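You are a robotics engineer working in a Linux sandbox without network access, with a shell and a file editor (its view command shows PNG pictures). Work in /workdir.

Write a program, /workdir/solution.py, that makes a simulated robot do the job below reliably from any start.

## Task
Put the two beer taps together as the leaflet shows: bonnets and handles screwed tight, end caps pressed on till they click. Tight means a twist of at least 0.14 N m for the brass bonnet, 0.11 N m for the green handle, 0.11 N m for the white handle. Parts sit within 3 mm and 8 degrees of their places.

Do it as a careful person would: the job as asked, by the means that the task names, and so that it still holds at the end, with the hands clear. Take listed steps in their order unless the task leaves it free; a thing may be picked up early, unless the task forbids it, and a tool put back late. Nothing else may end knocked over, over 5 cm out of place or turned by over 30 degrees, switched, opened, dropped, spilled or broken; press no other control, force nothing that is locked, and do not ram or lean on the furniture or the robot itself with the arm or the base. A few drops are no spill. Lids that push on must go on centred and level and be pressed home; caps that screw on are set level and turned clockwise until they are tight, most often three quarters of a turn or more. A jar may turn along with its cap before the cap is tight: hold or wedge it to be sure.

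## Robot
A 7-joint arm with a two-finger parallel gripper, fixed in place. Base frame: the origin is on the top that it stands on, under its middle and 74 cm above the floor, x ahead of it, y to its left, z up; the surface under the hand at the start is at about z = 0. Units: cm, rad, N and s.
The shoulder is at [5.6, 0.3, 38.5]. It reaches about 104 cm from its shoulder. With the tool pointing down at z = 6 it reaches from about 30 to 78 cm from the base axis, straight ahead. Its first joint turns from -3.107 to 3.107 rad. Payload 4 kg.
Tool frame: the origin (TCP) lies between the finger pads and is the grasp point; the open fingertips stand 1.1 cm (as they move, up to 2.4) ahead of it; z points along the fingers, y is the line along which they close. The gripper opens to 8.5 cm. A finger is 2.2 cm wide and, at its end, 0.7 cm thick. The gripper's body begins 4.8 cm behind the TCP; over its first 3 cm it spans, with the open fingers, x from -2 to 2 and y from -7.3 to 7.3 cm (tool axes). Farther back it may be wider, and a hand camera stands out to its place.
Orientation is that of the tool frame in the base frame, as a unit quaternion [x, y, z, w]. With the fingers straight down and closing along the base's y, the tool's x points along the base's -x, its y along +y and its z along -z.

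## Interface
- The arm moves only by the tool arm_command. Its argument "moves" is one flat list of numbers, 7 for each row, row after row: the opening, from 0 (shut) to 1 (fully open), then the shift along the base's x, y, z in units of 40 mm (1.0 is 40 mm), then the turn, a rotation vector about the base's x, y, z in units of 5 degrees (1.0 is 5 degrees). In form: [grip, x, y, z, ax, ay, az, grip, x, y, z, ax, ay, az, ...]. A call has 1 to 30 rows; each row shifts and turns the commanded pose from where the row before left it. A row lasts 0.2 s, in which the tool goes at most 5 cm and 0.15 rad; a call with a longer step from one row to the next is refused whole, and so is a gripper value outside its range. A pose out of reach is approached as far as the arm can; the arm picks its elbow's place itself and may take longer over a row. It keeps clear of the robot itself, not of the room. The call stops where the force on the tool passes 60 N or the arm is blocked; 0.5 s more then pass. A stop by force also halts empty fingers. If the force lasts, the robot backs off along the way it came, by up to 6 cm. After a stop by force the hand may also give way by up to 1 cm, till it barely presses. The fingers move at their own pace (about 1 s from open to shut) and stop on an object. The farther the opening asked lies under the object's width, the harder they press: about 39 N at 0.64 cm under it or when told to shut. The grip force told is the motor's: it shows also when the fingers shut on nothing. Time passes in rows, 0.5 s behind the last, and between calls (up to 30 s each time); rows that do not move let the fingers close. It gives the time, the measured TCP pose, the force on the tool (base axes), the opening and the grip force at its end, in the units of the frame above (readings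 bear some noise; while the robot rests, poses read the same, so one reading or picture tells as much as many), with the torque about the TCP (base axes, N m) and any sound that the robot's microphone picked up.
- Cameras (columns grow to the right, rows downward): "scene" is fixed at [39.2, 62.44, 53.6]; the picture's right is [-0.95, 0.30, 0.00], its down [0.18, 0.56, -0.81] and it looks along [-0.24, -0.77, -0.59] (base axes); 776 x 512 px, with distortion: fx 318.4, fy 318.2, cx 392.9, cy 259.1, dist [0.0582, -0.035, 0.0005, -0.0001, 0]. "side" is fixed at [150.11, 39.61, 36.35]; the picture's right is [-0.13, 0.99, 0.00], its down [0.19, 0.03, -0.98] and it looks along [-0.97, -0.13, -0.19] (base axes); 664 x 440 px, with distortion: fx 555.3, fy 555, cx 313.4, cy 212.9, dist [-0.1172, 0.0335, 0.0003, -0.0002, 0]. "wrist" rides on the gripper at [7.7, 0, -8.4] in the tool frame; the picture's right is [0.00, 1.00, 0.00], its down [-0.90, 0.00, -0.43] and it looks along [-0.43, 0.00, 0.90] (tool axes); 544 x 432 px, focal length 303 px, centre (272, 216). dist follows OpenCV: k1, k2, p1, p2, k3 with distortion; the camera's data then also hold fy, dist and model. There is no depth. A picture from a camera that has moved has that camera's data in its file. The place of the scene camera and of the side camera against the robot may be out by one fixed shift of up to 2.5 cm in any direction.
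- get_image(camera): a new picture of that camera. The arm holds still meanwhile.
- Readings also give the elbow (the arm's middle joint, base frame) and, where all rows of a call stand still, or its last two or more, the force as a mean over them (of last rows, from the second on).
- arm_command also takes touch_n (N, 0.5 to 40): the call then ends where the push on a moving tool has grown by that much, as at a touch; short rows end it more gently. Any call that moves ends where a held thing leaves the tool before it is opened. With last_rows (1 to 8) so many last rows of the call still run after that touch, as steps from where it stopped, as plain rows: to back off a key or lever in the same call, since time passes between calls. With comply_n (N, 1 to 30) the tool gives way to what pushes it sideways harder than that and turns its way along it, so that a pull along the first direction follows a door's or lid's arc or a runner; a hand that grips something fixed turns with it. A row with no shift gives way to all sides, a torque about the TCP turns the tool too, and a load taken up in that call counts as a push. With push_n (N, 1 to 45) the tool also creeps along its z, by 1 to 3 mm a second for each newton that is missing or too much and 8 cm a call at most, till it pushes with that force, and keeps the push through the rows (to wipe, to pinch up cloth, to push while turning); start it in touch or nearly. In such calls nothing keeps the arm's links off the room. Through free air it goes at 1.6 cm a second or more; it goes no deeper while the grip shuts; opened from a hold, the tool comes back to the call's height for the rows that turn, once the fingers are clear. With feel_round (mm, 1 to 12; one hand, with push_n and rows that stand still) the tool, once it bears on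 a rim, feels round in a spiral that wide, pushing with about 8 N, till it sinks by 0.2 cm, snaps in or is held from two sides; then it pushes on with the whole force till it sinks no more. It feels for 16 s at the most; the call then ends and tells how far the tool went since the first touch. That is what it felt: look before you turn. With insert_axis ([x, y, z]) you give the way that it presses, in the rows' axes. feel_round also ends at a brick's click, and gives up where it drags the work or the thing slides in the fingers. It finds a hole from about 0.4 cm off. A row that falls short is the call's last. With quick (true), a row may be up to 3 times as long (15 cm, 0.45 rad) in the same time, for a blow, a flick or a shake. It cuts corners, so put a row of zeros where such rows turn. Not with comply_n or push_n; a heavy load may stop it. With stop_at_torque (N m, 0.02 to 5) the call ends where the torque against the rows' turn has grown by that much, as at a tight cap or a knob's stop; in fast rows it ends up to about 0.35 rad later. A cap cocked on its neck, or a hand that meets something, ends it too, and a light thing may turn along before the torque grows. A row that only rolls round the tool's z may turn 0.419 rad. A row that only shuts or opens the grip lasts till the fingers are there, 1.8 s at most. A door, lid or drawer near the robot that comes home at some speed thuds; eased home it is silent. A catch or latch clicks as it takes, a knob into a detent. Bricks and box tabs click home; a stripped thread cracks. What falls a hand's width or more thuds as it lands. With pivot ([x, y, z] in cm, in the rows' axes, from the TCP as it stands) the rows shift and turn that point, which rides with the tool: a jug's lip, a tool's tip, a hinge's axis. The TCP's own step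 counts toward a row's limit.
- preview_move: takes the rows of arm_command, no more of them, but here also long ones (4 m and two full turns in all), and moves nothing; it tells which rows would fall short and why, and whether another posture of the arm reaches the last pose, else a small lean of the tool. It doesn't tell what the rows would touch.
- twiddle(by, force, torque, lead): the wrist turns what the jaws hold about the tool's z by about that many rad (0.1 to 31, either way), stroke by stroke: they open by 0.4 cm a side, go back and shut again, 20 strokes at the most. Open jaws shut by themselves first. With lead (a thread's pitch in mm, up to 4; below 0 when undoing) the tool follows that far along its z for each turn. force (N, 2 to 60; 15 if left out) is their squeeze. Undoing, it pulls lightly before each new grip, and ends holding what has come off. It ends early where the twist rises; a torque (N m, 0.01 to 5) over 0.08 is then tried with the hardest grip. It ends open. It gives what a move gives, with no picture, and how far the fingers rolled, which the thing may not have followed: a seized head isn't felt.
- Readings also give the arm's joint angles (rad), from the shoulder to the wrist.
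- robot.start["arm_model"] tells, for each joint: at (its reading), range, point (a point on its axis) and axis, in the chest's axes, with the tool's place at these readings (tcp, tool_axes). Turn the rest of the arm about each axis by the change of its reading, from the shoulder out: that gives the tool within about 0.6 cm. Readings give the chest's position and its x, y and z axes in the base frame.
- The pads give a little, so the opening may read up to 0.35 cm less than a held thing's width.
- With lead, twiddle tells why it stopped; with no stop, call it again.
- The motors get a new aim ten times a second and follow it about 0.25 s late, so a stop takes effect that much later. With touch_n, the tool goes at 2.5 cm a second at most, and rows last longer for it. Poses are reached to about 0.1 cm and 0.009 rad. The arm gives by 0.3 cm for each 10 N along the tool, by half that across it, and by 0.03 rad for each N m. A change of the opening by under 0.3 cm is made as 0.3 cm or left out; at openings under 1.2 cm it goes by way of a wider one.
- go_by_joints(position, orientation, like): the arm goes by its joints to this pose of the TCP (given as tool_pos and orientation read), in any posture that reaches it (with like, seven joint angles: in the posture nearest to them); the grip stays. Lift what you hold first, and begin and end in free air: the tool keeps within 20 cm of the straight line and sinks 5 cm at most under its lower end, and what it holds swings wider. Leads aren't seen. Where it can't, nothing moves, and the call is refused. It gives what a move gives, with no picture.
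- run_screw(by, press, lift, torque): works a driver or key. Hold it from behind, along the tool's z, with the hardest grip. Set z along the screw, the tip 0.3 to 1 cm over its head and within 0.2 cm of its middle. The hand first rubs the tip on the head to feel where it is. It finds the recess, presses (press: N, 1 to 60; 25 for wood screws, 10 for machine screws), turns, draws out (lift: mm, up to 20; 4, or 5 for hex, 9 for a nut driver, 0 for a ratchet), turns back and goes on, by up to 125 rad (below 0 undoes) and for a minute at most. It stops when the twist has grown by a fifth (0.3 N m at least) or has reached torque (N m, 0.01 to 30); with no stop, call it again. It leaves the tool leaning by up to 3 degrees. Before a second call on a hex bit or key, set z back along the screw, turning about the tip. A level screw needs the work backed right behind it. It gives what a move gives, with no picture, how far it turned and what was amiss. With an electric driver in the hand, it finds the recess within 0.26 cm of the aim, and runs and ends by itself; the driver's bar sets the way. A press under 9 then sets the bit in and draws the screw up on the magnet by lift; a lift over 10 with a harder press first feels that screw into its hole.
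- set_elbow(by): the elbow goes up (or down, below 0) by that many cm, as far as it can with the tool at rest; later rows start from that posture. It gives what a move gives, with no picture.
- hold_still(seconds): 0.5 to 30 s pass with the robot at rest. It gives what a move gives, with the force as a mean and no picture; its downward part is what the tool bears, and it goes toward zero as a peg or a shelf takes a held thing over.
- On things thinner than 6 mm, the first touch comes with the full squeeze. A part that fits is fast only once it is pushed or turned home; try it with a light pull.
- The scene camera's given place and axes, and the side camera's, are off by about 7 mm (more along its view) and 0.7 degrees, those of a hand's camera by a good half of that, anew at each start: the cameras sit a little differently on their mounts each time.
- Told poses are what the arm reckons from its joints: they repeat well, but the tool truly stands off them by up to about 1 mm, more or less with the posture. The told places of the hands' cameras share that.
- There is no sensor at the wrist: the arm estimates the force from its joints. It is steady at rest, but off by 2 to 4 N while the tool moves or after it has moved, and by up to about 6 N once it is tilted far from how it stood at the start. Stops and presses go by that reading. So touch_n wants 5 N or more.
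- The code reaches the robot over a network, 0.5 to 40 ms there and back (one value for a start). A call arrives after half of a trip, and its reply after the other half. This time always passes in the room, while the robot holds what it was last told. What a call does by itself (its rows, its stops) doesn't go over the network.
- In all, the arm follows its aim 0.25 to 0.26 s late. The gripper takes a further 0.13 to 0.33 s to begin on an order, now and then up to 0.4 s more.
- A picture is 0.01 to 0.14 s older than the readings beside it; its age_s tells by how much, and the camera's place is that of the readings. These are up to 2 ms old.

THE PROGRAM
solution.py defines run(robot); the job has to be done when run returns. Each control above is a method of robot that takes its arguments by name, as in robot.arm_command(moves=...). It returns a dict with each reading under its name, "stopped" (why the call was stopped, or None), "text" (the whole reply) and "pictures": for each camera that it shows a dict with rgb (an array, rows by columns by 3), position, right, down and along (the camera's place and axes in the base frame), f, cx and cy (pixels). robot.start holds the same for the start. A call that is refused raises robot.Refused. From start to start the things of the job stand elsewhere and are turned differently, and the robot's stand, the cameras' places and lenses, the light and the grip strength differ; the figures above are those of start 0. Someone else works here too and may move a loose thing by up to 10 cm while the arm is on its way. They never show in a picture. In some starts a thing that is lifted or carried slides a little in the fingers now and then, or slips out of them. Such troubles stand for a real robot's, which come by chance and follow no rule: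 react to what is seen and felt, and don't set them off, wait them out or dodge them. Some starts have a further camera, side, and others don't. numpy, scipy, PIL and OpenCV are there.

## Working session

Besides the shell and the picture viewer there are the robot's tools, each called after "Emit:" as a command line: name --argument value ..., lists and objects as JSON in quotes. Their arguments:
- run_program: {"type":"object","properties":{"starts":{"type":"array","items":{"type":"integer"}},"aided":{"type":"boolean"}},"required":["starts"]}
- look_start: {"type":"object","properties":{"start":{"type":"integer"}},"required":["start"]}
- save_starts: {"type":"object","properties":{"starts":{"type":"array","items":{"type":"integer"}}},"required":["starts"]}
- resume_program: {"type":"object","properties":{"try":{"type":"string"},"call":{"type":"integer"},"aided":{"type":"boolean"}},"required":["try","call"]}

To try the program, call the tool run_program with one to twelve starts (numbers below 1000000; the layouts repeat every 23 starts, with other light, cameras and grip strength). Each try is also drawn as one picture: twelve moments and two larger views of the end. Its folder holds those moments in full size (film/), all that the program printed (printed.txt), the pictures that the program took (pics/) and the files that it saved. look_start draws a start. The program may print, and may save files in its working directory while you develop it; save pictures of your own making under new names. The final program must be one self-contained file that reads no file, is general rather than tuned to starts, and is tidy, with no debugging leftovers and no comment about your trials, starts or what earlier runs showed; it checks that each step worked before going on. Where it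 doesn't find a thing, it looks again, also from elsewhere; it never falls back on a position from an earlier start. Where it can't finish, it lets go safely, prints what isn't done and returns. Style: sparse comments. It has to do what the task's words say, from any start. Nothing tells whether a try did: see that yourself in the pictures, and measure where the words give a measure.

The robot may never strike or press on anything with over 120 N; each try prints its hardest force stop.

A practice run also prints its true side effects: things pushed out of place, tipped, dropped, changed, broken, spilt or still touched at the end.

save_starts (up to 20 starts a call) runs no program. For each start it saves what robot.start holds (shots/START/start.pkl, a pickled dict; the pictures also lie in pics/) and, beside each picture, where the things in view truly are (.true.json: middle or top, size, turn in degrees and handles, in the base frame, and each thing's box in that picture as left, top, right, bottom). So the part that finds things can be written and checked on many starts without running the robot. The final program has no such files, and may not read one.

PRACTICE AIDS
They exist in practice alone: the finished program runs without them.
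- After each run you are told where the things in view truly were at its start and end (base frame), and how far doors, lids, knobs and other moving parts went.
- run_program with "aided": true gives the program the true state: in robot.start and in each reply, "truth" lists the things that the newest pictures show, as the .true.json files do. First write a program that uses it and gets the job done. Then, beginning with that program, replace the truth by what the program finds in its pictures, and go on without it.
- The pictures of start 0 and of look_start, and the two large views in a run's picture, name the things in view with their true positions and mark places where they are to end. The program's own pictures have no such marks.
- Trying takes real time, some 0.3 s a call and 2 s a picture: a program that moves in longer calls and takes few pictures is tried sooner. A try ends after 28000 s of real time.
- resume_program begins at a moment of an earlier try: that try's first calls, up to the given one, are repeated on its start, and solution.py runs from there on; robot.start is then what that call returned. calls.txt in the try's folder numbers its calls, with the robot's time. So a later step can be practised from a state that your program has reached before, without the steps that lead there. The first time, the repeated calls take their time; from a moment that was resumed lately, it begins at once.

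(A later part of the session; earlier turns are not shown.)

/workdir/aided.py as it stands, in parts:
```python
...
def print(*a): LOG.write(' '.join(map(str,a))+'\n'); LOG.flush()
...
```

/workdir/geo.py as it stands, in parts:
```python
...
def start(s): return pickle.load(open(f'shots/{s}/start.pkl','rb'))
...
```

Emit:
run_program --starts '[34,39,25,44]' --aided true

```text
start 34: the program ran to its end; ended at 1576 s after 773 calls; force stops 0; side effects: none; picture: runs/043_start34/film.png
truly, at the start (base frame, cm): tap tower middle [47.8, 10.6, 11.2], turned 33.0 degrees; drip pan middle [34.3, -14.1, 2.1], turned 55.0 degrees; drip grid middle [24.1, -6.9, 3.1], turned 55.0 degrees; rubber seal middle [67.5, 18.1, 1.4], turned 45.0 degrees; friction ring middle [74.6, 25.1, 1.4], turned 45.0 degrees; steel collar middle [63.6, 21.9, 1.7], turned 45.0 degrees; rubber seal middle [71.1, 21.6, 1.4], turned 45.0 degrees; friction ring middle [78.1, 28.7, 1.4], turned 45.0 degrees; steel collar middle [67.2, 25.5, 1.7], turned 45.0 degrees; brass bonnet middle [60.8, 28.3, 2.4], turned 45.0 degrees; green handle middle [62.9, 40.3, 5.1], turned 45.0 degrees; orange end cap middle [70.7, 29.0, 1.9], turned 45.0 degrees; brass bonnet middle [67.9, 35.4, 2.4], turned 45.0 degrees; white handle middle [55.8, 33.3, 5.1], turned 45.0 degrees; blue end cap middle [74.2, 32.6, 1.9], turned 45.0 degrees; tap parts board middle [65.7, 30.4, 1.1], turned 45.0 degrees
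truly, at the end (base frame, cm): tap tower middle [47.8, 10.6, 11.2], turned 33.0 degrees; drip pan middle [51.0, 5.7, 2.3], turned 33.0 degrees; drip grid middle [50.9, 5.8, 3.8], turned 33.0 degrees; rubber seal middle [43.8, 7.4, 18.1], turned 38.0 degrees; friction ring middle [43.9, 7.4, 18.9], turned 59.0 degrees; steel collar middle [43.8, 7.4, 20.5], turned 58.0 degrees; rubber seal middle [52.2, 12.8, 18.1], turned 85.0 degrees; friction ring middle [52.2, 12.8, 18.9], turned 58.0 degrees; steel collar middle [52.3, 12.8, 20.5], turned 56.0 degrees; brass bonnet middle [43.9, 7.4, 18.4], turned 69.0 degrees; green handle middle [43.9, 7.4, 25.3], turned 45.0 degrees; orange end cap middle [43.9, 7.4, 29.8], turned 55.0 degrees; brass bonnet middle [52.3, 12.9, 18.4], turned 35.0 degrees; white handle middle [52.3, 12.9, 25.3], turned 47.0 degrees; blue end cap middle [74.2, 32.6, 1.9], turned 45.0 degrees; drip tray board middle [29.0, -10.3, 1.1], turned 55.0 degrees
Stopped: the orange cap is nowhere to be seen. Not done: orange cap, blue cap.

start 39: the program ran to its end; ended at 1159 s after 554 calls; force stops 0; side effects: none; picture: runs/043_start39/film.png
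truly, at the start (base frame, cm): tap tower middle [46.5, 11.4, 11.2], turned 54.0 degrees; drip pan middle [33.3, -12.5, 2.1], turned 49.0 degrees; drip grid middle [23.8, -4.3, 3.1], turned 49.0 degrees; rubber seal middle [67.5, 18.1, 1.4], turned 45.0 degrees; friction ring middle [74.6, 25.1, 1.4], turned 45.0 degrees; steel collar middle [63.6, 21.9, 1.7], turned 45.0 degrees; rubber seal middle [71.1, 21.6, 1.4], turned 45.0 degrees; friction ring middle [78.1, 28.7, 1.4], turned 45.0 degrees; steel collar middle [67.2, 25.5, 1.7], turned 45.0 degrees; brass bonnet middle [60.8, 28.3, 2.4], turned 45.0 degrees; green handle middle [62.9, 40.3, 5.1], turned 45.0 degrees; orange end cap middle [70.7, 29.0, 1.9], turned 45.0 degrees; brass bonnet middle [67.9, 35.4, 2.4], turned 45.0 degrees; white handle middle [55.8, 33.3, 5.1], turned 45.0 degrees; blue end cap middle [74.2, 32.6, 1.9], turned 45.0 degrees; orange t-shirt middle [27.9, 31.3, 1.3], its own corners (two of the hem, then the upper outer ends) [[16.6, 32.6, 2.5], [26.8, 42.9, 2.4], [23.3, 29.7, 1.0], [30.0, 34.8, 0.5]], the middle of its top edge [34.3, 25.0, 0.6], 22% lying open
truly, at the end (base frame, cm): tap tower middle [46.4, 11.3, 11.2], turned 54.0 degrees; drip pan middle [51.2, 7.9, 2.3], turned 54.0 degrees; drip grid middle [51.2, 7.9, 3.8], turned 55.0 degrees; rubber seal middle [43.9, 6.9, 18.1], turned 109.0 degrees; friction ring middle [43.9, 7.0, 18.9], turned 80.0 degrees; steel collar middle [43.9, 7.0, 20.5], turned 79.0 degrees; rubber seal middle [49.8, 15.1, 18.1], turned 56.0 degrees; friction ring middle [49.7, 15.1, 18.9], turned 79.0 degrees; steel collar middle [49.8, 15.1, 20.5], turned 77.0 degrees; brass bonnet middle [43.9, 7.0, 18.4], turned 89.0 degrees;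 green handle middle [43.9, 7.0, 25.3], turned 67.0 degrees; orange end cap middle [43.9, 7.0, 29.6], turned 76.0 degrees; brass bonnet middle [49.8, 15.1, 18.4], turned 54.0 degrees; white handle middle [49.8, 15.1, 25.3], turned 67.0 degrees; blue end cap middle [49.8, 15.1, 29.6], turned 74.0 degrees

start 25: the program ran to its end; ended at 1400 s after 667 calls; force stops 0; side effects: none; picture: runs/043_start25/film.png
truly, at the start (base frame, cm): tap tower middle [49.2, 12.6, 11.2], turned 46.0 degrees; drip pan middle [32.5, -16.7, 2.1], turned 34.0 degrees; drip grid middle [25.6, -6.3, 3.1], turned 34.0 degrees; rubber seal middle [67.5, 18.1, 1.4], turned 45.0 degrees; friction ring middle [74.6, 25.1, 1.4], turned 45.0 degrees; steel collar middle [63.6, 21.9, 1.7], turned 45.0 degrees; rubber seal middle [71.1, 21.6, 1.4], turned 45.0 degrees; friction ring middle [78.1, 28.7, 1.4], turned 45.0 degrees; steel collar middle [67.2, 25.5, 1.7], turned 45.0 degrees; brass bonnet middle [60.8, 28.3, 2.4], turned 45.0 degrees; green handle middle [62.9, 40.3, 5.1], turned 45.0 degrees; orange end cap middle [70.7, 29.0, 1.9], turned 45.0 degrees; brass bonnet middle [67.9, 35.4, 2.4], turned 45.0 degrees; white handle middle [55.8, 33.3, 5.1], turned 45.0 degrees; blue end cap middle [74.2, 32.6, 1.9], turned 45.0 degrees; left curtain middle [14.2, 59.9, 43.4], slid to 64.46 (shut 0.0, open 80.6)
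truly, at the end (base frame, cm): tap tower middle [49.1, 12.6, 11.2], turned 46.0 degrees; drip pan middle [53.4, 8.5, 2.3], turned 46.0 degrees; drip grid middle [53.3, 8.5, 3.8], turned 46.0 degrees; rubber seal middle [46.0, 8.7, 18.1], turned 105.0 degrees; friction ring middle [46.0, 8.7, 18.9], turned 72.0 degrees; steel collar middle [45.9, 8.6, 20.5], turned 72.0 degrees; rubber seal middle [53.0, 15.8, 18.1], turned 106.0 degrees; friction ring middle [53.0, 15.8, 18.9], turned 80.0 degrees; steel collar middle [52.9, 15.8, 20.5], turned 69.0 degrees; brass bonnet middle [46.0, 8.6, 18.4], turned 86.0 degrees; green handle middle [46.0, 8.6, 25.3], turned 61.0 degrees; orange end cap middle [46.0, 8.6, 29.6], turned 70.0 degrees; brass bonnet middle [52.9, 15.8, 18.4], turned 47.0 degrees; white handle middle [52.9, 15.8, 25.3], turned 60.0 degrees; blue end cap middle [52.9, 15.8, 29.6], turned 65.0 degrees; tap parts board middle [65.7, 30.4, 1.1], turned 45.0 degrees
truly, parts that move: left curtain slides from 0 (shut) to 806 (open) mm: 644.6 at the start, 644.6 to 644.6 on the way, 644.6 at the end

start 44: the program ran to its end; ended at 1194 s after 564 calls; force stops 0; side effects: none; picture: runs/043_start44/film.png
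truly, at the start (base frame, cm): tap tower middle [48.6, 9.0, 11.2], turned 47.0 degrees; drip pan middle [34.7, -10.8, 2.1], turned 46.0 degrees; drip grid middle [25.7, -2.1, 3.1], turned 46.0 degrees; rubber seal middle [65.9, 19.1, 1.4], turned 41.0 degrees; friction ring middle [73.4, 25.7, 1.4], turned 41.0 degrees; steel collar middle [62.3, 23.3, 1.7], turned 41.0 degrees; rubber seal middle [69.6, 22.4, 1.4], turned 41.0 degrees; friction ring middle [77.2, 29.0, 1.4], turned 41.0 degrees; steel collar middle [66.0, 26.6, 1.7], turned 41.0 degrees; brass bonnet middle [59.9, 29.8, 2.4], turned 41.0 degrees; green handle middle [62.8, 41.7, 5.1], turned 41.0 degrees; orange end cap middle [69.8, 29.9, 1.9], turned 41.0 degrees; brass bonnet middle [67.4, 36.4, 2.4], turned 41.0 degrees; white handle middle [55.2, 35.1, 5.1], turned 41.0 degrees; blue end cap middle [73.5, 33.2, 1.9], turned 41.0 degrees
truly, at the end (base frame, cm): tap tower middle [48.6, 8.9, 11.2], turned 46.0 degrees; drip pan middle [52.9, 4.9, 2.3], turned 47.0 degrees; drip grid middle [52.8, 5.0, 3.8], turned 47.0 degrees; rubber seal middle [45.6, 5.0, 18.1], turned 46.0 degrees; friction ring middle [45.5, 4.9, 18.9], turned 67.0 degrees; steel collar middle [45.5, 5.0, 20.5], turned 65.0 degrees; rubber seal middle [52.5, 12.2, 18.1], turned 93.0 degrees; friction ring middle [52.4, 12.3, 18.9], turned 66.0 degrees; steel collar middle [52.4, 12.2, 20.5], turned 64.0 degrees; brass bonnet middle [45.6, 5.0, 18.4], turned 46.0 degrees; green handle middle [45.6, 5.0, 25.3], turned 55.0 degrees; orange end cap middle [45.6, 5.0, 29.6], turned 62.0 degrees; brass bonnet middle [52.4, 12.2, 18.4], turned 47.0 degrees; white handle middle [52.4, 12.2, 25.3], turned 54.0 degrees;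 blue end cap middle [52.4, 12.2, 29.6], turned 61.0 degrees
```

```bash
cd /workdir; for s in 34 25 39 44; do echo "--- $s"; grep "^==\|!!\|SHIFT\|find_tower_again\|survey ->" runs/043_start$s/log.txt | cut -c1-150; done
```

```text
--- 34
survey -> None (P(47.79 10.48 32.9) P(65.83 30.19 44.8) P(28.94 -10.44 54.8) [-0.09 -0.1   0.16  0.07 -0.65 -0.47 -0.   -0.44]) 
== drip pan call 19 t 33.0
== drip grid call 42 t 69.2
== first seal call 118 t 180.1
    SHIFT 0.9 4.912723206582795
    find_tower_again -> None  TRUE [49.6, 8.4, 30.2] y-90.0 t1 rel [-0.2   0.01  2.05] j[0.4 0.4]
== second seal call 162 t 246.3
== first friction ring call 193 t 288.4
== second friction ring call 220 t 326.4
    SHIFT 0.3 0.1987594796164946
== first bonnet call 247 t 368.1
    SHIFT 2.5 1.824366372014062
    find_tower_again -> None  TRUE [47.3, 11.0, 30.7] y-82.0 t0 rel [-0.25 -0.01  1.73] j[0.4 0.4]
== second bonnet call 291 t 525.8
== first collar call 321 t 664.3
    SHIFT 0.3 1.8532946296407835
== second collar call 348 t 701.2
== green handle call 375 t 737.8
    SHIFT 0.7 3.8237737969555003
    find_tower_again -> None  TRUE [48.4, 8.4, 29.4] y-108.0 t0 rel [-0.08  0.07  2.95] j[0.4 0.5]
== white handle call 417 t 887.0
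    SHIFT 3 5.655937273857961
    find_tower_again -> None  TRUE [52.0, 8.9, 36.3] y-108.0 t0 rel [-0.19  0.05  2.97] j[0.5 1. ]
== orange cap call 460 t 1040.4
!! assemble Trouble test TRUE [70.7, 29.0, 1.9] y45.0 t0 rel [24.29 -3.83 31.28] j[0.5 0.2]
survey -> None (P(47.77 10.43 32.9) P(65.78 30.23 44.9) P(28.91 -10.46 54.7) [-0.09 -0.1   0.16  0.07 -0.65 -0.47 -0.   -0.44]) TRUE [70.7, 29.0, 1.9]
== orange cap call 479 t 1068.5
!! assemble Trouble the orange cap would not go home TRUE [43.9, 7.4, 29.6] y54.0 t0 rel [ 0.05 -0.01  4.7 ] j[ 0.3 -0.1]
survey -> None (P(47.79 10.43 32.8) P(65.78 30.20 44.8) P(28.96 -10.47 54.8) [-0.09 -0.1   0.16  0.07 -0.65 -0.47 -0.   -0.44]) TRUE [43.9, 7.4, 29.6]
== orange cap call 574 t 1205.3
    !! search Trouble the orange cap is nowhere to be seen TRUE [43.9, 7.4, 29.8] y55.0 t0 rel [ 5.13  1.07 -1.01] j[ 0.2 -0.2]
  !! fetch Trouble the orange cap is nowhere to be seen TRUE [43.9, 7.4, 29.8] y55.0 t0 rel [ 5.13  1.07 -1.01] j[ 0.2 -0.2]
!! assemble Trouble the orange cap is nowhere to be seen TRUE [43.9, 7.4, 29.8] y55.0 t0 rel [ 5.13  1.07 -1.01] j[ 0.2 -0.2]
--- 25
survey -> None (P(49.05 12.59 46.3) P(65.55 30.32 45.1) P(29.01 -11.12 33.8) [-0.37 -0.12  0.79 -0.13  0.09 -1.03  0.01 -1.08]) 
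== drip pan call 19 t 32.3
== drip grid call 46 t 90.6
== first seal call 190 t 327.4
    SHIFT 0.9 0.4289848480455754
    find_tower_again -> None  TRUE [50.8, 12.3, 30.2] y-86.0 t0 rel [-0.09  0.07  2.24] j[0.4 0.4]
== second seal call 235 t 394.2
== first friction ring call 277 t 453.4
== second friction ring call 304 t 488.9
    SHIFT 0.3 5.522962382291754
  !! regrip Slipped the fingers missed it TRUE [52.9, 15.8, 18.9] y73.0 t0 rel [-0.22 -0.22  5.51] j[ 0.6 -0.2]
== first bonnet call 354 t 589.8
    SHIFT 2.5 6.133241703039316
    find_tower_again -> None  TRUE [52.7, 12.9, 30.5] y-77.0 t0 rel [-0.01  0.08  1.9 ] j[0.5 0.5]
== second bonnet call 397 t 744.2
== first collar call 426 t 880.5
    SHIFT 0.3 2.4647907997654244
    find_tower_again -> None  TRUE [50.2, 11.2, 30.5] y-91.0 t0 rel [0.   0.11 1.86] j[0.4 0.5]
== second collar call 467 t 937.2
== green handle call 493 t 971.1
    SHIFT 0.7 1.2012757366881126
    find_tower_again -> None  TRUE [50.0, 12.0, 29.2] y-104.0 t1 rel [0.02 0.1  3.16] j[0.4 0.5]
== white handle call 535 t 1123.4
    SHIFT 3 5.881808046093626
    find_tower_again -> None  TRUE [53.3, 12.4, 36.2] y-104.0 t0 rel [-0.05  0.    3.1 ] j[0.6 1. ]
== orange cap call 577 t 1272.6
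!! assemble Trouble test TRUE [70.7, 29.0, 1.9] y45.0 t0 rel [21.82  3.59 31.39] j[ 0.5 -0.1]
survey -> None (P(49.06 12.68 45.8) P(65.62 30.45 45.2) P(29.04 -11.00 33.9) [-0.37 -0.12  0.79 -0.13  0.09 -1.03  0.01 -1.08]) TRUE [70.7, 29.0, 1.9]
== orange cap call 596 t 1301.1
== blue cap call 623 t 1338.1
    SHIFT 1.2 5.890935257633067
    find_tower_again -> None  TRUE [51.5, 11.7, 38.9] y-96.0 t0 rel [-0.14 -0.01  1.6 ] j[0.5 0.2]
--- 39
survey -> None (P(46.37 11.37 54.4) P(65.60 30.49 45.2) P(28.36 -8.21 49.0) [ 0.08  0.    1.41  0.04 -0.56 -0.06  0.   -0.64]) 
== drip pan call 19 t 34.2
== drip grid call 55 t 92.0
== first seal call 116 t 183.1
    SHIFT 0.9 2.8362914865094204
    find_tower_again -> None  TRUE [47.2, 9.7, 30.3] y-88.0 t1 rel [-0.06  0.05  2.12] j[0.4 0.4]
== second seal call 159 t 243.9
== first friction ring call 189 t 284.7
== second friction ring call 215 t 318.9
    SHIFT 0.3 5.6675632289819555
== first bonnet call 242 t 356.0
    SHIFT 2.5 4.776067008345835
    find_tower_again -> None  TRUE [50.3, 9.0, 30.6] y-86.0 t0 rel [ 0.05 -0.    1.77] j[0.4 0.5]
== second bonnet call 284 t 507.4
== first collar call 313 t 639.8
    SHIFT 0.3 3.81661781824443
    find_tower_again -> None  TRUE [48.1, 9.9, 30.5] y-92.0 t0 rel [0.02 0.01 1.79] j[0.4 0.5]
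== second collar call 353 t 693.8
== green handle call 379 t 726.5
    SHIFT 0.7 4.479168398379823
    find_tower_again -> None  TRUE [48.5, 9.6, 29.4] y-107.0 t0 rel [ 0.04 -0.02  2.93] j[0.4 0.5]
== white handle call 422 t 884.1
    SHIFT 3 6.046412986411323
    find_tower_again -> None  TRUE [50.3, 12.3, 36.4] y-104.0 t1 rel [-0.08  0.04  2.99] j[0.5 1. ]
== orange cap call 464 t 1031.9
!! assemble Trouble test TRUE [70.7, 29.0, 1.9] y45.0 t0 rel [23.33  8.89 31.42] j[0.4 0.1]
survey -> None (P(46.37 11.35 54.4) P(65.58 30.47 45.1) P(28.37 -8.22 49.0) [ 0.08  0.    1.41  0.04 -0.56 -0.06  0.   -0.64]) TRUE [70.7, 29.0, 1.9] 
== orange cap call 483 t 1059.5
== blue cap call 510 t 1096.4
    SHIFT 1.2 2.3180308321233625
    find_tower_again -> None  TRUE [46.9, 9.9, 38.9] y-97.0 t0 rel [-0.16 -0.04  1.56] j[0.3 0.2]
--- 44
survey -> None (P(48.45 9.03 46.7) P(64.71 31.65 41.4) P(29.90 -6.21 46.2) [ 0.13 -0.3  -0.72  0.17 -0.12 -0.16  0.   -0.64]) 
== drip pan call 19 t 34.3
== drip grid call 55 t 91.0
== first seal call 134 t 207.1
    SHIFT 0.9 5.9170048932398105
    find_tower_again -> None  TRUE [50.8, 8.0, 30.4] y-96.0 t0 rel [ 0.01 -0.1   2.08] j[0.4 0.3]
== second seal call 178 t 270.9
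== first friction ring call 209 t 313.4
== second friction ring call 236 t 349.3
    SHIFT 0.3 0.10690959723651829
== first bonnet call 264 t 406.7
    SHIFT 2.5 0.437437137832422
    find_tower_again -> None  TRUE [51.0, 10.3, 30.6] y-120.0 t0 rel [ 0.02 -0.07  1.76] j[0.4 0.5]
== second bonnet call 307 t 561.9
== first collar call 335 t 693.2
    SHIFT 0.3 2.677208077338935
== second collar call 363 t 731.8
== green handle call 390 t 767.0
    SHIFT 0.7 2.812772638185675
    find_tower_again -> None  TRUE [49.0, 7.1, 29.3] y-115.0 t0 rel [-0.02 -0.06  3.03] j[0.4 0.5]
== white handle call 432 t 917.5
    SHIFT 3 2.575971362786761
    find_tower_again -> None  TRUE [47.0, 6.9, 36.3] y-115.0 t0 rel [-0.04 -0.02  2.99] j[0.3 0.7]
== orange cap call 474 t 1068.9
!! assemble Trouble test TRUE [69.8, 29.9, 1.9] y41.0 t0 rel [24.7   0.7  31.32] j[ 0.5 -0. ]
survey -> None (P(48.49 9.02 46.6) P(64.72 31.62 41.3) P(29.92 -6.21 46.2) [ 0.13 -0.3  -0.72  0.17 -0.12 -0.16  0.   -0.64]) TRUE [69.8, 29.9, 1.9] y
== orange cap call 493 t 1097.6
== blue cap call 521 t 1135.3
    SHIFT 1.2 1.3765032447749532
    find_tower_again -> None  TRUE [49.2, 8.5, 38.9] y-104.0 t0 rel [-0.09 -0.05  1.65] j[0.4 0.2]
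```

```bash
cd /workdir && n=$(grep -n "== orange cap" runs/043_start34/log.txt | sed -n 2p | cut -d: -f1); sed -n "$n,\$p" runs/043_start34/log.txt | grep -v "fit_shape\|find_plate \|fit_plates\|best_grasp" | cut -c1-200 | head -75
```

```text
== orange cap call 479 t 1068.5
        #484 arm {'touch_n': 10} [70.91 29.    4.18] F [-0.2, 1.2, 0.6] gap 4.39    
        #485 arm {'touch_n': 10} [70.92 29.    3.53] F [0.8, 1.5, 0.2] gap 4.39    
        #486 arm {'touch_n': 10} [70.9  28.93  3.31] F [1.3, 2.0, 0.0] gap 4.39    
      take -> None  TRUE [70.7, 29.0, 1.9] y45.0 t0 rel [-0.08 -0.05  1.44] j[ 1.4 -0. ]
    pick -> True  TRUE [70.7, 29.0, 1.9] y45.0 t0 rel [-0.08 -0.05  1.44] j[ 1.4 -0. ]
  fetch -> None  TRUE [70.7, 29.0, 1.9] y45.0 t0 rel [-0.08 -0.05  1.44] j[ 1.4 -0. ]
    carry -> None  TRUE [43.6, 7.3, 32.4] y54.0 t0 rel [-0.12 -0.08  1.4 ] j[ 0.3 -0.1]
    look_at_held -> view hold [-0.11  0.    2.41] foot 31.39 TRUE [43.6, 7.3, 32.4] y54.0 t0 rel [-0.12 -0.08  1.4 ] j[ 0.3 -0.1]
    in_place -> True  TRUE [43.6, 7.3, 32.4] y54.0 t0 rel [-0.12 -0.08  1.4 ] j[ 0.3 -0.1]
      #491 arm {'touch_n': 10} [44.43  6.47 32.99] F [0.0, 1.7, 0.7] gap 3.0    
      #492 arm {'touch_n': 10} [44.61  6.59 32.59] F [0.6, 1.4, 0.8] gap 3.0    
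      #493 arm {'touch_n': 6} [44.57  6.55 31.77] F [0.9, 1.8, 1.1] gap 3.0   stopped in row 6: the force on the tool changed by as much as was aske 
    feel_foot -> True hold [-0.11  0.    2.37] foot 30.88 TRUE [43.8, 7.4, 31.8] y54.0 t0 rel [-0.1   0.01  1.45] j[ 0.3 -0.1]
    look_at_held -> view hold [-0.05  0.    2.37] foot 30.88 TRUE [43.8, 7.4, 31.8] y54.0 t0 rel [-0.1   0.01  1.45] j[ 0.3 -0.1]
    #496 arm {'touch_n': 10} [43.84  7.39 32.58] F [-0.3, 1.2, 1.3] gap 3.0    
    #497 arm {'touch_n': 10} [43.83  7.39 32.22] F [0.0, 1.3, 1.9] gap 3.0    
    #498 arm {'touch_n': 7} [43.97  7.45 31.09] F [0.8, 1.3, -1.8] gap 3.0  HEARD snap stopped in row 7: the force on the tool changed by as much as was aske 
  thread -> None hold [-0.05  0.    2.37] foot 28.72 TRUE [43.9, 7.4, 29.6] y54.0 t0 rel [-0.09  0.    1.49] j[ 0.3 -0.1]
    #499 arm {'push_n': 16} [43.98  7.45 31.08] F [-2.8, 1.5, 14.2] gap 3.0    
  drive -> True hold [-0.05  0.    2.37] foot 28.71 TRUE [43.9, 7.4, 29.6] y54.0 t0 rel [-0.1  -0.01  1.48] j[ 0.3 -0.1]
    #503 arm {'touch_n': 16} [43.77  7.34 32.91] F [0.1, 1.1, 2.6] gap 0.0   stopped in row 5: the force on the tool changed by as much as was aske 
      #504 arm {'push_n': 28} [43.9   7.36 32.91] F [-4.9, -0.9, 29.3] gap 0.0    
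      #505 arm {'push_n': 37} [43.9   7.35 32.91] F [-7.6, -0.1, 35.6] gap 0.0    
      #506 arm {'push_n': 45} [43.9   7.35 32.9 ] F [-8.6, -1.7, 43.7] gap 0.0    
    click -> None  TRUE [43.9, 7.4, 29.6] y54.0 t0 rel [ 0.02 -0.05  3.3 ] j[ 0.3 -0.1]
  feel_top -> 30.51  TRUE [43.9, 7.4, 29.6] y54.0 t0 rel [ 0.16 -0.02  4.8 ] j[ 0.3 -0.1]
    #511 arm {'touch_n': 10} [43.68  7.3  29.35] F [0.4, 1.0, -0.1] gap 4.39    
    #512 arm {'touch_n': 10} [43.81  7.43 28.92] F [0.5, 1.1, -0.7] gap 4.39    
  regrip -> None  TRUE [43.9, 7.4, 29.6] y54.0 t0 rel [ 0.06  0.02 -0.67] j[ 0.3 -0.1]
    #514 arm {'push_n': 16} [43.85  7.38 28.93] F [-4.1, 0.0, 16.6] gap 2.95    
  drive -> True hold [0.   0.   2.41] foot 26.52 TRUE [43.9, 7.4, 29.6] y54.0 t0 rel [ 0.05  0.01 -0.67] j[ 0.3 -0.1]
    #518 arm {'touch_n': 16} [43.89  7.36 32.93] F [0.0, 0.8, 1.6] gap 0.36   stopped in row 5: the force on the tool changed by as much as was aske 
      #519 arm {'push_n': 28} [43.95  7.42 32.91] F [-4.8, -1.3, 29.2] gap 0.0    
      #520 arm {'push_n': 37} [43.94  7.42 32.91] F [-6.4, -1.7, 35.3] gap 0.0    
      #521 arm {'push_n': 45} [43.94  7.42 32.9 ] F [-8.4, -2.2, 43.6] gap 0.0    
    click -> None  TRUE [43.9, 7.4, 29.6] y54.0 t0 rel [-0.07 -0.01  3.3 ] j[ 0.3 -0.1]
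  feel_top -> 30.51  TRUE [43.9, 7.4, 29.6] y54.0 t0 rel [0.09 0.05 4.77] j[ 0.3 -0.1]
    #526 arm {'touch_n': 10} [43.74  7.37 29.39] F [-0.4, 1.1, 0.7] gap 4.44    
    #527 arm {'touch_n': 10} [43.88  7.34 28.89] F [-1.1, 2.3, 0.3] gap 4.44    
  regrip -> None  TRUE [43.9, 7.4, 29.6] y54.0 t0 rel [ 0.04 -0.01 -0.71] j[ 0.3 -0.1]
    #529 arm {'push_n': 16} [43.87  7.37 28.89] F [-4.5, 2.2, 16.6] gap 2.95    
  drive -> True hold [0.   0.   2.41] foot 26.48 TRUE [43.9, 7.4, 29.6] y54.0 t0 rel [ 0.04 -0.01 -0.71] j[ 0.3 -0.1]
    #533 arm {'touch_n': 16} [43.83  7.42 32.9 ] F [-0.9, 2.5, 1.3] gap 0.0   stopped in row 5: the force on the tool changed by as much as was aske 
      #534 arm {'push_n': 28} [43.85  7.43 32.88] F [-6.9, 1.9, 27.8] gap 0.0    
      #535 arm {'push_n': 37} [43.84  7.43 32.87] F [-9.1, 1.2, 38.1] gap 0.0    
      #536 arm {'push_n': 45} [43.84  7.43 32.87] F [-11.2, 0.7, 46.2] gap 0.0    
    click -> None  TRUE [43.9, 7.4, 29.6] y54.0 t0 rel [0.01 0.05 3.27] j[ 0.3 -0.1]
  feel_top -> 30.48  TRUE [43.9, 7.4, 29.6] y54.0 t0 rel [0.15 0.05 4.81] j[ 0.3 -0.1]
    #541 arm {'touch_n': 10} [43.77  7.33 29.38] F [0.5, 2.4, 0.9] gap 4.44    
    #542 arm {'touch_n': 10} [43.81  7.33 28.85] F [-0.3, 0.9, 1.0] gap 4.44    
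  regrip -> None  TRUE [43.9, 7.4, 29.6] y54.0 t0 rel [ 0.11  0.   -0.74] j[ 0.3 -0.1]
    #544 arm {'push_n': 16} [43.81  7.34 28.86] F [-4.3, 0.3, 15.7] gap 2.95    
  drive -> True hold [0.   0.   2.41] foot 26.45 TRUE [43.9, 7.4, 29.6] y54.0 t0 rel [ 0.1  -0.   -0.74] j[ 0.3 -0.1]
    #548 arm {'touch_n': 16} [43.87  7.41 32.93] F [-0.3, 0.8, 2.2] gap 0.0   stopped in row 6: the force on the tool changed by as much as was aske 
      #549 arm {'push_n': 28} [43.89  7.4  32.91] F [-6.5, 1.7, 28.0] gap 0.0    
      #550 arm {'push_n': 37} [43.89  7.4  32.9 ] F [-8.7, 0.8, 36.2] gap 0.0    
      #551 arm {'push_n': 45} [43.89  7.41 32.9 ] F [-12.1, -0.7, 44.7] gap 0.0    
    click -> None  TRUE [43.9, 7.4, 29.6] y54.0 t0 rel [-0.03 -0.01  3.29] j[ 0.3 -0.1]
  feel_top -> 30.50  TRUE [43.9, 7.4, 29.6] y54.0 t0 rel [ 0.05 -0.01  4.7 ] j[ 0.3 -0.1]
!! assemble Trouble the orange cap would not go home TRUE [43.9, 7.4, 29.6] y54.0 t0 rel [ 0.05 -0.01  4.7 ] j[ 0.3 -0.1]
  #557 arm {'touch_n': 15} [43.81  7.42 37.14] F [1.1, 1.0, 0.4] gap 5.88    
let_go -> None  TRUE [43.9, 7.4, 29.6] y54.0 t0 rel [0.04 0.09 7.54] j[ 0.2 -0.1]
  find_plates -> ((view view view) {P(47.84 10.78 32.9) P(65.78 30.58 44.9) P(29.26 -10.40 54.7)})  TRUE [43.9, 7.4, 29.6] y54.0 t0 rel [-24.64  12.43   3.25] j[ 0.6 -0.2]
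  look_round -> (view view view view)  TRUE [43.9, 7.4, 29.6] y54.0 t0 rel [3.86 3.76 7.41] j[0.3 0.3]
survey -> None (P(47.79 10.43 32.8) P(65.78 30.20 44.8) P(28.96 -10.47 54.8) [-0.09 -0.1   0.16  0.07 -0.65 -0.47 -0.   -0.44]) TRUE [43.9, 7.4, 29.6] y54.0 t0 rel [3.86 3.76 7.41] j[0.3 0.3]
== orange cap call 574 t 1205.3
    #578 arm {'touch_n': 16} [43.87  7.31 32.02] F [-0.6, 1.1, 1.3] gap 3.0   stopped in row 4: the force on the tool changed by as much as was aske 
    #579 arm {} [43.81  7.28 34.06] F [-0.1, 0.4, -0.1] gap 3.0  HEARD pop  
  feel_top -> 29.63  TRUE [43.9, 7.4, 29.8] y55.0 t0 rel [ 0.18 -0.03  6.21] j[ 0.3 -0.2]
    pick -> False  TRUE [43.9, 7.4, 29.8] y55.0 t0 rel [-33.5    8.3  -21.11] j[ 1.3 -0.1]
      find_shape -> ([71.68 28.63  2.35] [-0.37  0.93  0.04] -0.27)  cpu 8.1
    inspect -> None  TRUE [43.9, 7.4, 29.8] y55.0 t0 rel [-18.89   8.49 -25.35] j[ 0.9 -0.1]
      sweep -> (view view view view view view)  TRUE [43.9, 7.4, 29.8] y55.0 t0 rel [-30.33  19.75  -1.51] j[ 0.6 -0.2]
      in_place -> True  TRUE [43.9, 7.4, 29.8] y55.0 t0 rel [-30.33  19.75  -1.51] j[ 0.6 -0.2]
```

```bash
cd /workdir && sed -n 497,520p runs/043_start34/calls.txt | cut -c1-330; echo; sed -n 552,560p runs/043_start34/calls.txt | cut -c1-330; echo; sed -n 575,581p runs/043_start34/calls.txt | cut -c1-330
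```

```text
497 1093.9 s arm_command
498 1095.9 s arm_command
499 1097.6 s arm_command
500 1099.1 s arm_command
501 1099.8 s arm_command
502 1101.3 s arm_command
503 1102.8 s arm_command
504 1104.5 s arm_command
505 1106.2 s arm_command
506 1108.0 s arm_command
507 1109.3 s arm_command
508 1110.0 s arm_command
509 1111.7 s arm_command
510 1112.4 s arm_command
511 1114.9 s arm_command
512 1115.6 s arm_command
513 1117.4 s arm_command
514 1119.1 s arm_command
515 1120.7 s arm_command
516 1121.6 s arm_command
517 1122.9 s arm_command
518 1124.4 s arm_command
519 1126.1 s arm_command
520 1127.8 s arm_command

552 1175.1 s arm_command
553 1175.8 s arm_command
554 1177.7 s arm_command
555 1178.4 s arm_command
556 1179.5 s arm_command
557 1181.2 s arm_command
558 1182.5 s arm_command
559 1184.8 s arm_command
560 1185.7 s arm_command

575 1207.1 s arm_command
576 1212.0 s arm_command
577 1213.3 s arm_command
578 1214.6 s arm_command
579 1215.3 s arm_command
580 1216.6 s arm_command
581 1217.3 s arm_command
```

```bash
cd /workdir && n=$(grep -n "== second friction" runs/043_start25/log.txt | cut -d: -f1); sed -n "$n,\$p" runs/043_start25/log.txt | grep -v "fit_shape\|find_plate \|fit_plates\|best_grasp" | cut -c1-200 | head -50; n=$(grep -n "== drip grid" runs/043_start25/log.txt | cut -d: -f1); sed -n "$n,\$p" runs/043_start25/log.txt | grep "fit_wire\|set_tray\|fit_tray\|grasp_tray" | cut -c1-170 | head -40
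```

```text
== second friction ring call 304 t 488.9
        #309 arm {'touch_n': 10} [78.07 28.41  4.58] F [0.8, 0.2, -1.4] gap 3.19    
        #310 arm {'touch_n': 10} [78.1  28.45  4.08] F [1.6, -0.7, 0.4] gap 3.19    
        #311 arm {'touch_n': 10} [77.96 28.47  3.7 ] F [-0.2, 1.4, -1.3] gap 3.19    
      take -> None  TRUE [78.1, 28.7, 1.4] y45.0 t0 rel [-0.29 -0.17  2.27] j[ 1.4 -0. ]
    pick -> True  TRUE [78.1, 28.7, 1.4] y45.0 t0 rel [-0.29 -0.17  2.27] j[ 1.4 -0. ]
  fetch -> None  TRUE [78.1, 28.7, 1.4] y45.0 t0 rel [-0.29 -0.17  2.27] j[ 1.4 -0. ]
    SHIFT 0.3 5.522962382291754
    carry -> None  TRUE [53.1, 15.9, 25.0] y69.0 t0 rel [-0.3  -0.1   2.28] j[ 0.5 -0.3]
    look_at_held -> view hold [-0.28  0.    2.66] foot 24.63 TRUE [53.1, 15.9, 25.0] y69.0 t0 rel [-0.3  -0.1   2.28] j[ 0.5 -0.3]
    in_place -> True  TRUE [53.1, 15.9, 25.0] y69.0 t0 rel [-0.3  -0.1   2.28] j[ 0.5 -0.3]
      #316 arm {'touch_n': 10} [53.34 15.29 26.37] F [0.9, 0.9, -0.1] gap 1.8    
      #317 arm {'touch_n': 10} [53.38 15.23 25.99] F [0.5, 0.5, -2.1] gap 1.8    
      #318 arm {'touch_n': 6} [53.39 15.26 25.1 ] F [1.4, -0.1, 0.8] gap 1.8   stopped in row 6: the force on the tool changed by as much as was aske 
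    feel_foot -> True hold [-0.29 -0.    2.7 ] foot 23.90 TRUE [53.1, 15.8, 24.3] y69.0 t0 rel [-0.3  -0.16  2.29] j[ 0.5 -0.3]
    look_at_held -> view hold [-0.34 -0.    2.69] foot 23.90 TRUE [53.1, 15.8, 24.3] y69.0 t0 rel [-0.3  -0.16  2.29] j[ 0.5 -0.3]
    #321 arm {'touch_n': 10} [53.1  15.55 25.82] F [1.9, 0.5, 0.9] gap 1.8    
    #322 arm {'touch_n': 10} [53.12 15.65 25.61] F [1.7, 0.1, -0.6] gap 1.8    
    #323 arm {'touch_n': 7} [53.2  15.65 25.1 ] F [1.2, 0.3, -1.1] gap 1.8   stopped in row 4: the force on the tool changed by as much as was aske 
    #324 arm {'push_n': 10, 'feel_round': 3} [53.04 15.79 24.44] F [0.0, 1.0, 1.0] gap 1.73   stopped in row 6: it sank and bears again, or is held from two sides;  
  thread -> None hold [-0.34 -0.    2.69] foot 21.74 TRUE [53.1, 16.0, 22.4] y87.0 t37 rel [-0.29 -0.11  2.03] j[ 0.5 -0.3]
    #325 arm {'push_n': 10, 'feel_round': 2} [53.04 15.79 24.42] F [0.7, -2.1, 8.4] gap 1.73    
    #326 arm {'push_n': 10, 'feel_round': 2} [53.05 15.8  24.41] F [1.9, -5.6, 9.8] gap 1.73    
  drive -> True hold [-0.34 -0.    2.69] foot 21.71 TRUE [53.1, 16.0, 22.4] y87.0 t37 rel [-0.31 -0.13  1.99] j[ 0.5 -0.3]
    #330 arm {'touch_n': 16} [53.13 16.11 25.09] F [0.3, 0.8, -0.3] gap 0.96   stopped in row 6: the force on the tool changed by as much as was aske 
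  feel_top -> 22.69  TRUE [52.9, 15.8, 18.9] y73.0 t0 rel [-0.3   0.12  8.39] j[ 0.6 -0.2]
    #334 arm {'touch_n': 10} [53.07 16.09 24.8 ] F [1.0, 0.1, -0.2] gap 3.17    
    #335 arm {'touch_n': 10} [53.27 15.8  24.41] F [0.8, -0.5, -1.4] gap 3.17    
  !! regrip Slipped the fingers missed it TRUE [52.9, 15.8, 18.9] y73.0 t0 rel [-0.22 -0.22  5.51] j[ 0.6 -0.2]
    #341 arm {'touch_n': 16} [53.28 15.72 21.73] F [-0.6, -0.4, 1.4] gap 1.15   stopped in row 15: the force on the tool changed by as much as was ask 
  feel_top -> 19.33  TRUE [52.9, 15.8, 18.9] y73.0 t0 rel [-0.28 -0.29  4.86] j[ 0.6 -0.2]
    #345 arm {'touch_n': 10} [53.32 15.75 21.41] F [0.2, 0.6, 0.2] gap 3.17    
    #346 arm {'touch_n': 10} [53.32 15.76 20.94] F [1.1, 0.7, 0.1] gap 3.17    
  regrip -> None  TRUE [53.0, 15.8, 19.0] y82.0 t0 rel [-0.16 -0.12  1.95] j[ 0.7 -0.2]
  drive -> True hold [0.   0.   2.47] foot 18.48 TRUE [53.0, 15.8, 19.0] y82.0 t0 rel [-0.16 -0.12  1.95] j[ 0.7 -0.2]
    #351 arm {'touch_n': 16} [53.31 15.75 21.72] F [1.3, -0.8, 2.1] gap 1.15   stopped in row 15: the force on the tool changed by as much as was ask 
  feel_top -> 19.32  TRUE [53.0, 15.8, 18.9] y80.0 t0 rel [-0.24 -0.13  4.9 ] j[ 0.6 -0.2]
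assemble -> None  TRUE [53.0, 15.8, 18.9] y80.0 t0 rel [-0.24 -0.13  4.9 ] j[ 0.6 -0.2]
== first bonnet call 354 t 589.8
        #359 arm {'touch_n': 10} [61.04 28.22  5.04] F [-0.4, -0.1, -0.2] gap 4.44    
        #360 arm {'touch_n': 10} [61.06 28.21  4.42] F [-0.9, 0.1, -1.0] gap 4.44    
        #361 arm {'touch_n': 10} [60.97 28.17  4.12] F [0.2, 0.0, 0.7] gap 4.44    
      take -> None  TRUE [60.8, 28.3, 2.4] y50.0 t0 rel [-0.14 -0.15  1.77] j[ 1.1 -0. ]
    pick -> True  TRUE [60.8, 28.3, 2.4] y50.0 t0 rel [-0.14 -0.15  1.77] j[ 1.1 -0. ]
  fetch -> None  TRUE [60.8, 28.3, 2.4] y50.0 t0 rel [-0.14 -0.15  1.77] j[ 1.1 -0. ]
    SHIFT 2.5 6.133241703039316
    carry -> None  TRUE [48.1, 10.2, 26.0] y84.0 t0 rel [-0.   -0.07  1.81] j[ 0.5 -0.2]
    look_at_held -> view hold [-0.12  0.    3.43] foot 24.39 TRUE [48.1, 10.2, 26.0] y84.0 t0 rel [-0.   -0.07  1.81] j[ 0.5 -0.2]
    in_place -> False  TRUE [48.1, 10.2, 26.0] y84.0 t0 rel [-0.   -0.07  1.81] j[ 0.5 -0.2]
      look_round -> (view view view view)  TRUE [52.7, 12.9, 30.5] y-77.0 t0 rel [-0.01  0.08  1.9 ] j[0.5 0.5]
    fit_wire -> ([25.72 -6.51  2.18] rv[-0.73 -0.22 33.71] 0.49)  cpu 0.0
  grasp_tray -> None  TRUE [25.6, -6.3, 3.1] y34.0 t0 rel [-3.33  0.    3.29] j[ 0.8 -0.1]
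  set_tray_down -> None  TRUE [53.4, 8.5, 4.0] y46.0 t4 rel [-3.43 -0.03  3.18] j[ 1.  -0.1]
  fit_wire -> ([53.51  8.32  2.89] rv[-1.81 -0.83 45.75] 0.62)  cpu 0.4
    fit_wire -> ([53.56  8.24  2.9 ] rv[-1.81 -0.83 46.32] 0.54)  cpu 0.0
  grasp_tray -> None  TRUE [53.4, 8.4, 3.8] y46.0 t0 rel [-3.32 -0.02  3.36] j[ 1.  -0.1]
  fit_wire -> ([53.25  8.55  3.01] rv[-2.05 -0.93 45.75] 0.60)  cpu 0.4
    fit_wire -> ([53.58  8.39  3.02] rv[-2.05 -0.92 46.69] 0.52)  cpu 0.0
  grasp_tray -> None  TRUE [53.1, 8.7, 3.8] y46.0 t0 rel [-3.29 -0.03  3.36] j[ 1.  -0.1]
  set_tray_down -> None  TRUE [53.4, 8.7, 4.1] y46.0 t4 rel [-3.38 -0.03  3.11] j[ 1.  -0.1]
  fit_wire -> ([53.36  8.67  3.23] rv[ 2.3   0.83 46.25] 0.55)  cpu 0.5
    fit_wire -> ([53.48  8.52  3.22] rv[ 2.3   0.83 45.94] 0.48)  cpu 0.0
  grasp_tray -> None  TRUE [53.3, 8.8, 4.1] y46.0 t4 rel [-3.37 -0.07  3.04] j[ 1.  -0.1]
  set_tray_down -> None  TRUE [53.2, 8.5, 4.3] y46.0 t4 rel [-3.31  0.02  3.08] j[ 1.  -0.1]
  fit_wire -> ([53.32  8.38  3.19] rv[-1.84  1.04 45.52] 0.59)  cpu 0.4
    fit_wire -> ([53.44  8.19  3.2 ] rv[-1.84  1.03 45.21] 0.48)  cpu 0.0
  grasp_tray -> None  TRUE [53.2, 8.5, 4.1] y45.0 t2 rel [-3.37 -0.    3.23] j[ 1.  -0.1]
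  set_tray_down -> None  TRUE [53.3, 8.6, 4.1] y46.0 t4 rel [-3.4  -0.01  2.98] j[ 1.  -0.1]
  fit_wire -> ([53.42  8.51  2.93] rv[-1.88 -1.   46.18] 0.62)  cpu 0.4
fit_tray -> None  TRUE [53.3, 8.6, 3.8] y46.0 t0 rel [-6.64 -1.25 15.34] j[0.7 0.1]
```

```bash
cd /workdir && cat > solution.py <<'E'
def run(robot):
    def c(tag, rows, **k):
        r = robot.arm_command(moves=[x for row in rows for x in row], **k)
        print(tag, r['tool_pos'], r['contact_force'], r['finger_gap'], r['stopped'], r.get('heard'))
        return r
    g = 0.4 / 8.5
    still = [g, 0, 0, 0, 0, 0, 0]
    up = lambda d: [g, 0, 0, d / 4, 0, 0, 0]
    print(robot.start['tool_pos'])
    for f in (10, 16, 28, 45):
        r = c('press %d' % f, [still] * 6, push_n=f, insert_axis=[0, 0, -1])
        if f == 16: print(r['text'])
        c(' still', [still] * 2)
        c(' up 3', [up(3)])
        c(' still', [still] * 2)
        c(' touch', [up(-0.4)] * 12, touch_n=16)
        c(' up 2', [up(2)])
        c(' touch', [up(-0.4)] * 12, touch_n=16)
    r = c('press feel', [still] * 6, push_n=10, insert_axis=[0, 0, -1], feel_round=2)
    c(' up 3', [up(3)])
E
grep -l "push_n': 28" runs/04[23]_start*/log.txt runs/037*/log.txt
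```

```text
runs/042_start35/log.txt
runs/042_start36/log.txt
runs/042_start37/log.txt
runs/042_start39/log.txt
runs/042_start41/log.txt
runs/042_start44/log.txt
runs/042_start45/log.txt
runs/043_start34/log.txt
runs/043_start39/log.txt
runs/043_start44/log.txt
runs/037_start23/log.txt
runs/037_start25/log.txt
runs/037_start29/log.txt
runs/037_start30/log.txt
runs/037_start32/log.txt
runs/037_start33/log.txt
```

Emit:
resume_program --try "043_start34" --call 503

```text
start 34: the program ran to its end; ended at 1159 s after 30 calls; force stops 0; side effects: none; picture: runs/044_start34/film.png
truly, at the start (base frame, cm): tap tower middle [47.8, 10.6, 11.2], turned 33.0 degrees; drip pan middle [34.3, -14.1, 2.1], turned 55.0 degrees; drip grid middle [24.1, -6.9, 3.1], turned 55.0 degrees; rubber seal middle [67.5, 18.1, 1.4], turned 45.0 degrees; friction ring middle [74.6, 25.1, 1.4], turned 45.0 degrees; steel collar middle [63.6, 21.9, 1.7], turned 45.0 degrees; rubber seal middle [71.1, 21.6, 1.4], turned 45.0 degrees; friction ring middle [78.1, 28.7, 1.4], turned 45.0 degrees; steel collar middle [67.2, 25.5, 1.7], turned 45.0 degrees; brass bonnet middle [60.8, 28.3, 2.4], turned 45.0 degrees; green handle middle [62.9, 40.3, 5.1], turned 45.0 degrees; orange end cap middle [70.7, 29.0, 1.9], turned 45.0 degrees; brass bonnet middle [67.9, 35.4, 2.4], turned 45.0 degrees; white handle middle [55.8, 33.3, 5.1], turned 45.0 degrees; blue end cap middle [74.2, 32.6, 1.9], turned 45.0 degrees; tap parts board middle [65.7, 30.4, 1.1], turned 45.0 degrees
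truly, at the end (base frame, cm): tap tower middle [47.8, 10.6, 11.2], turned 33.0 degrees; drip pan middle [51.0, 5.7, 2.3], turned 33.0 degrees; drip grid middle [50.9, 5.8, 3.8], turned 33.0 degrees; rubber seal middle [43.9, 7.4, 18.1], turned 38.0 degrees; friction ring middle [43.9, 7.4, 18.9], turned 59.0 degrees; steel collar middle [43.8, 7.5, 20.5], turned 58.0 degrees; rubber seal middle [52.3, 12.8, 18.1], turned 85.0 degrees; friction ring middle [52.2, 12.8, 18.9], turned 58.0 degrees; steel collar middle [52.3, 12.8, 20.5], turned 56.0 degrees; brass bonnet middle [43.9, 7.4, 18.4], turned 69.0 degrees; green handle middle [43.9, 7.4, 25.3], turned 45.0 degrees; orange end cap middle [43.9, 7.4, 29.6], turned 54.0 degrees; brass bonnet middle [52.3, 12.9, 18.4], turned 35.0 degrees; white handle middle [52.3, 12.9, 25.3], turned 47.0 degrees; blue end cap middle [74.2, 32.6, 1.9], turned 45.0 degrees; drip tray board middle [29.0, -10.3, 1.1], turned 55.0 degrees
t axes: [[1.0, 0.0, 0.0003], [0.0, 1.0, 0.0], [-0.0003, 0.0, 1.0]]
 still [43.83, 7.35, 32.9] [-4.6, 2.0, 16.5] 0.0 None None
 up 3 [43.8, 7.33, 35.1] [-0.3, 0.6, 0.5] 0.41 stopped in row 1: the held thing left the tool; the commanded pose is now the measured one None
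 still [43.81, 7.34, 35.07] [-0.3, 0.6, 0.5] 0.41 None None
 touch [43.76, 7.34, 32.92] [-1.0, 0.7, 0.6] 0.0 stopped in row 9: the force on the tool changed by as much as was asked; the commanded pose now lies on the row's line, as far along as the tool got None
 up 2 [43.8, 7.34, 34.93] [0.7, 0.3, -0.8] 0.41 None None
 touch [43.82, 7.34, 32.93] [0.1, -0.3, 1.9] 0.31 stopped in row 8: the force on the tool changed by as much as was asked; the commanded pose now lies on the row's line, as far along as the tool got None
press 28 [43.77, 7.48, 32.89] [-6.8, 1.3, 27.1] 0.0 None None
 still [43.77, 7.48, 32.89] [-6.7, 1.4, 27.3] 0.0 None None
 up 3 [43.85, 7.33, 34.57] [0.2, 0.8, -0.8] 0.41 stopped in row 1: the held thing left the tool; the commanded pose is now the measured one None
 still [43.84, 7.34, 34.55] [-0.1, 0.8, -1.0] 0.41 None None
 touch [43.84, 7.43, 32.94] [-0.8, 1.5, 0.9] 0.24 stopped in row 7: the force on the tool changed by as much as was asked; the commanded pose now lies on the row's line, as far along as the tool got None
 up 2 [43.79, 7.33, 34.91] [-0.1, 1.4, 0.8] 0.41 None None
 touch [43.89, 7.38, 32.95] [0.5, 1.8, 0.3] 0.41 stopped in row 8: the force on the tool changed by as much as was asked; the commanded pose now lies on the row's line, as far along as the tool got None
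press 45 [43.93, 7.46, 32.87] [-11.9, 1.0, 46.8] 0.0 None None
 still [43.93, 7.45, 32.87] [-11.9, 0.8, 47.1] 0.0 None None
 up 3 [43.83, 7.3, 33.62] [0.8, 0.6, 0.5] 0.41 stopped in row 1: the held thing left the tool; the commanded pose is now the measured one None
 still [43.82, 7.31, 33.6] [0.8, 0.6, 0.5] 0.41 None None
 touch [43.84, 7.37, 32.9] [0.6, 1.4, 0.2] 0.0 stopped in row 5: the force on the tool changed by as much as was asked; the commanded pose now lies on the row's line, as far along as the tool got None
 up 2 [43.75, 7.27, 34.92] [0.1, 1.3, -0.3] 0.41 None None
 touch [43.79, 7.39, 32.95] [-0.8, 1.8, 2.0] 0.41 stopped in row 8: the force on the tool changed by as much as was asked; the commanded pose now lies on the row's line, as far along as the tool got None
press feel [43.85, 7.62, 32.92] [-5.8, -0.5, 9.1] 0.41 None None
 up 3 [44.03, 7.66, 35.66] [0.7, 2.3, 1.0] 0.41 None None
```

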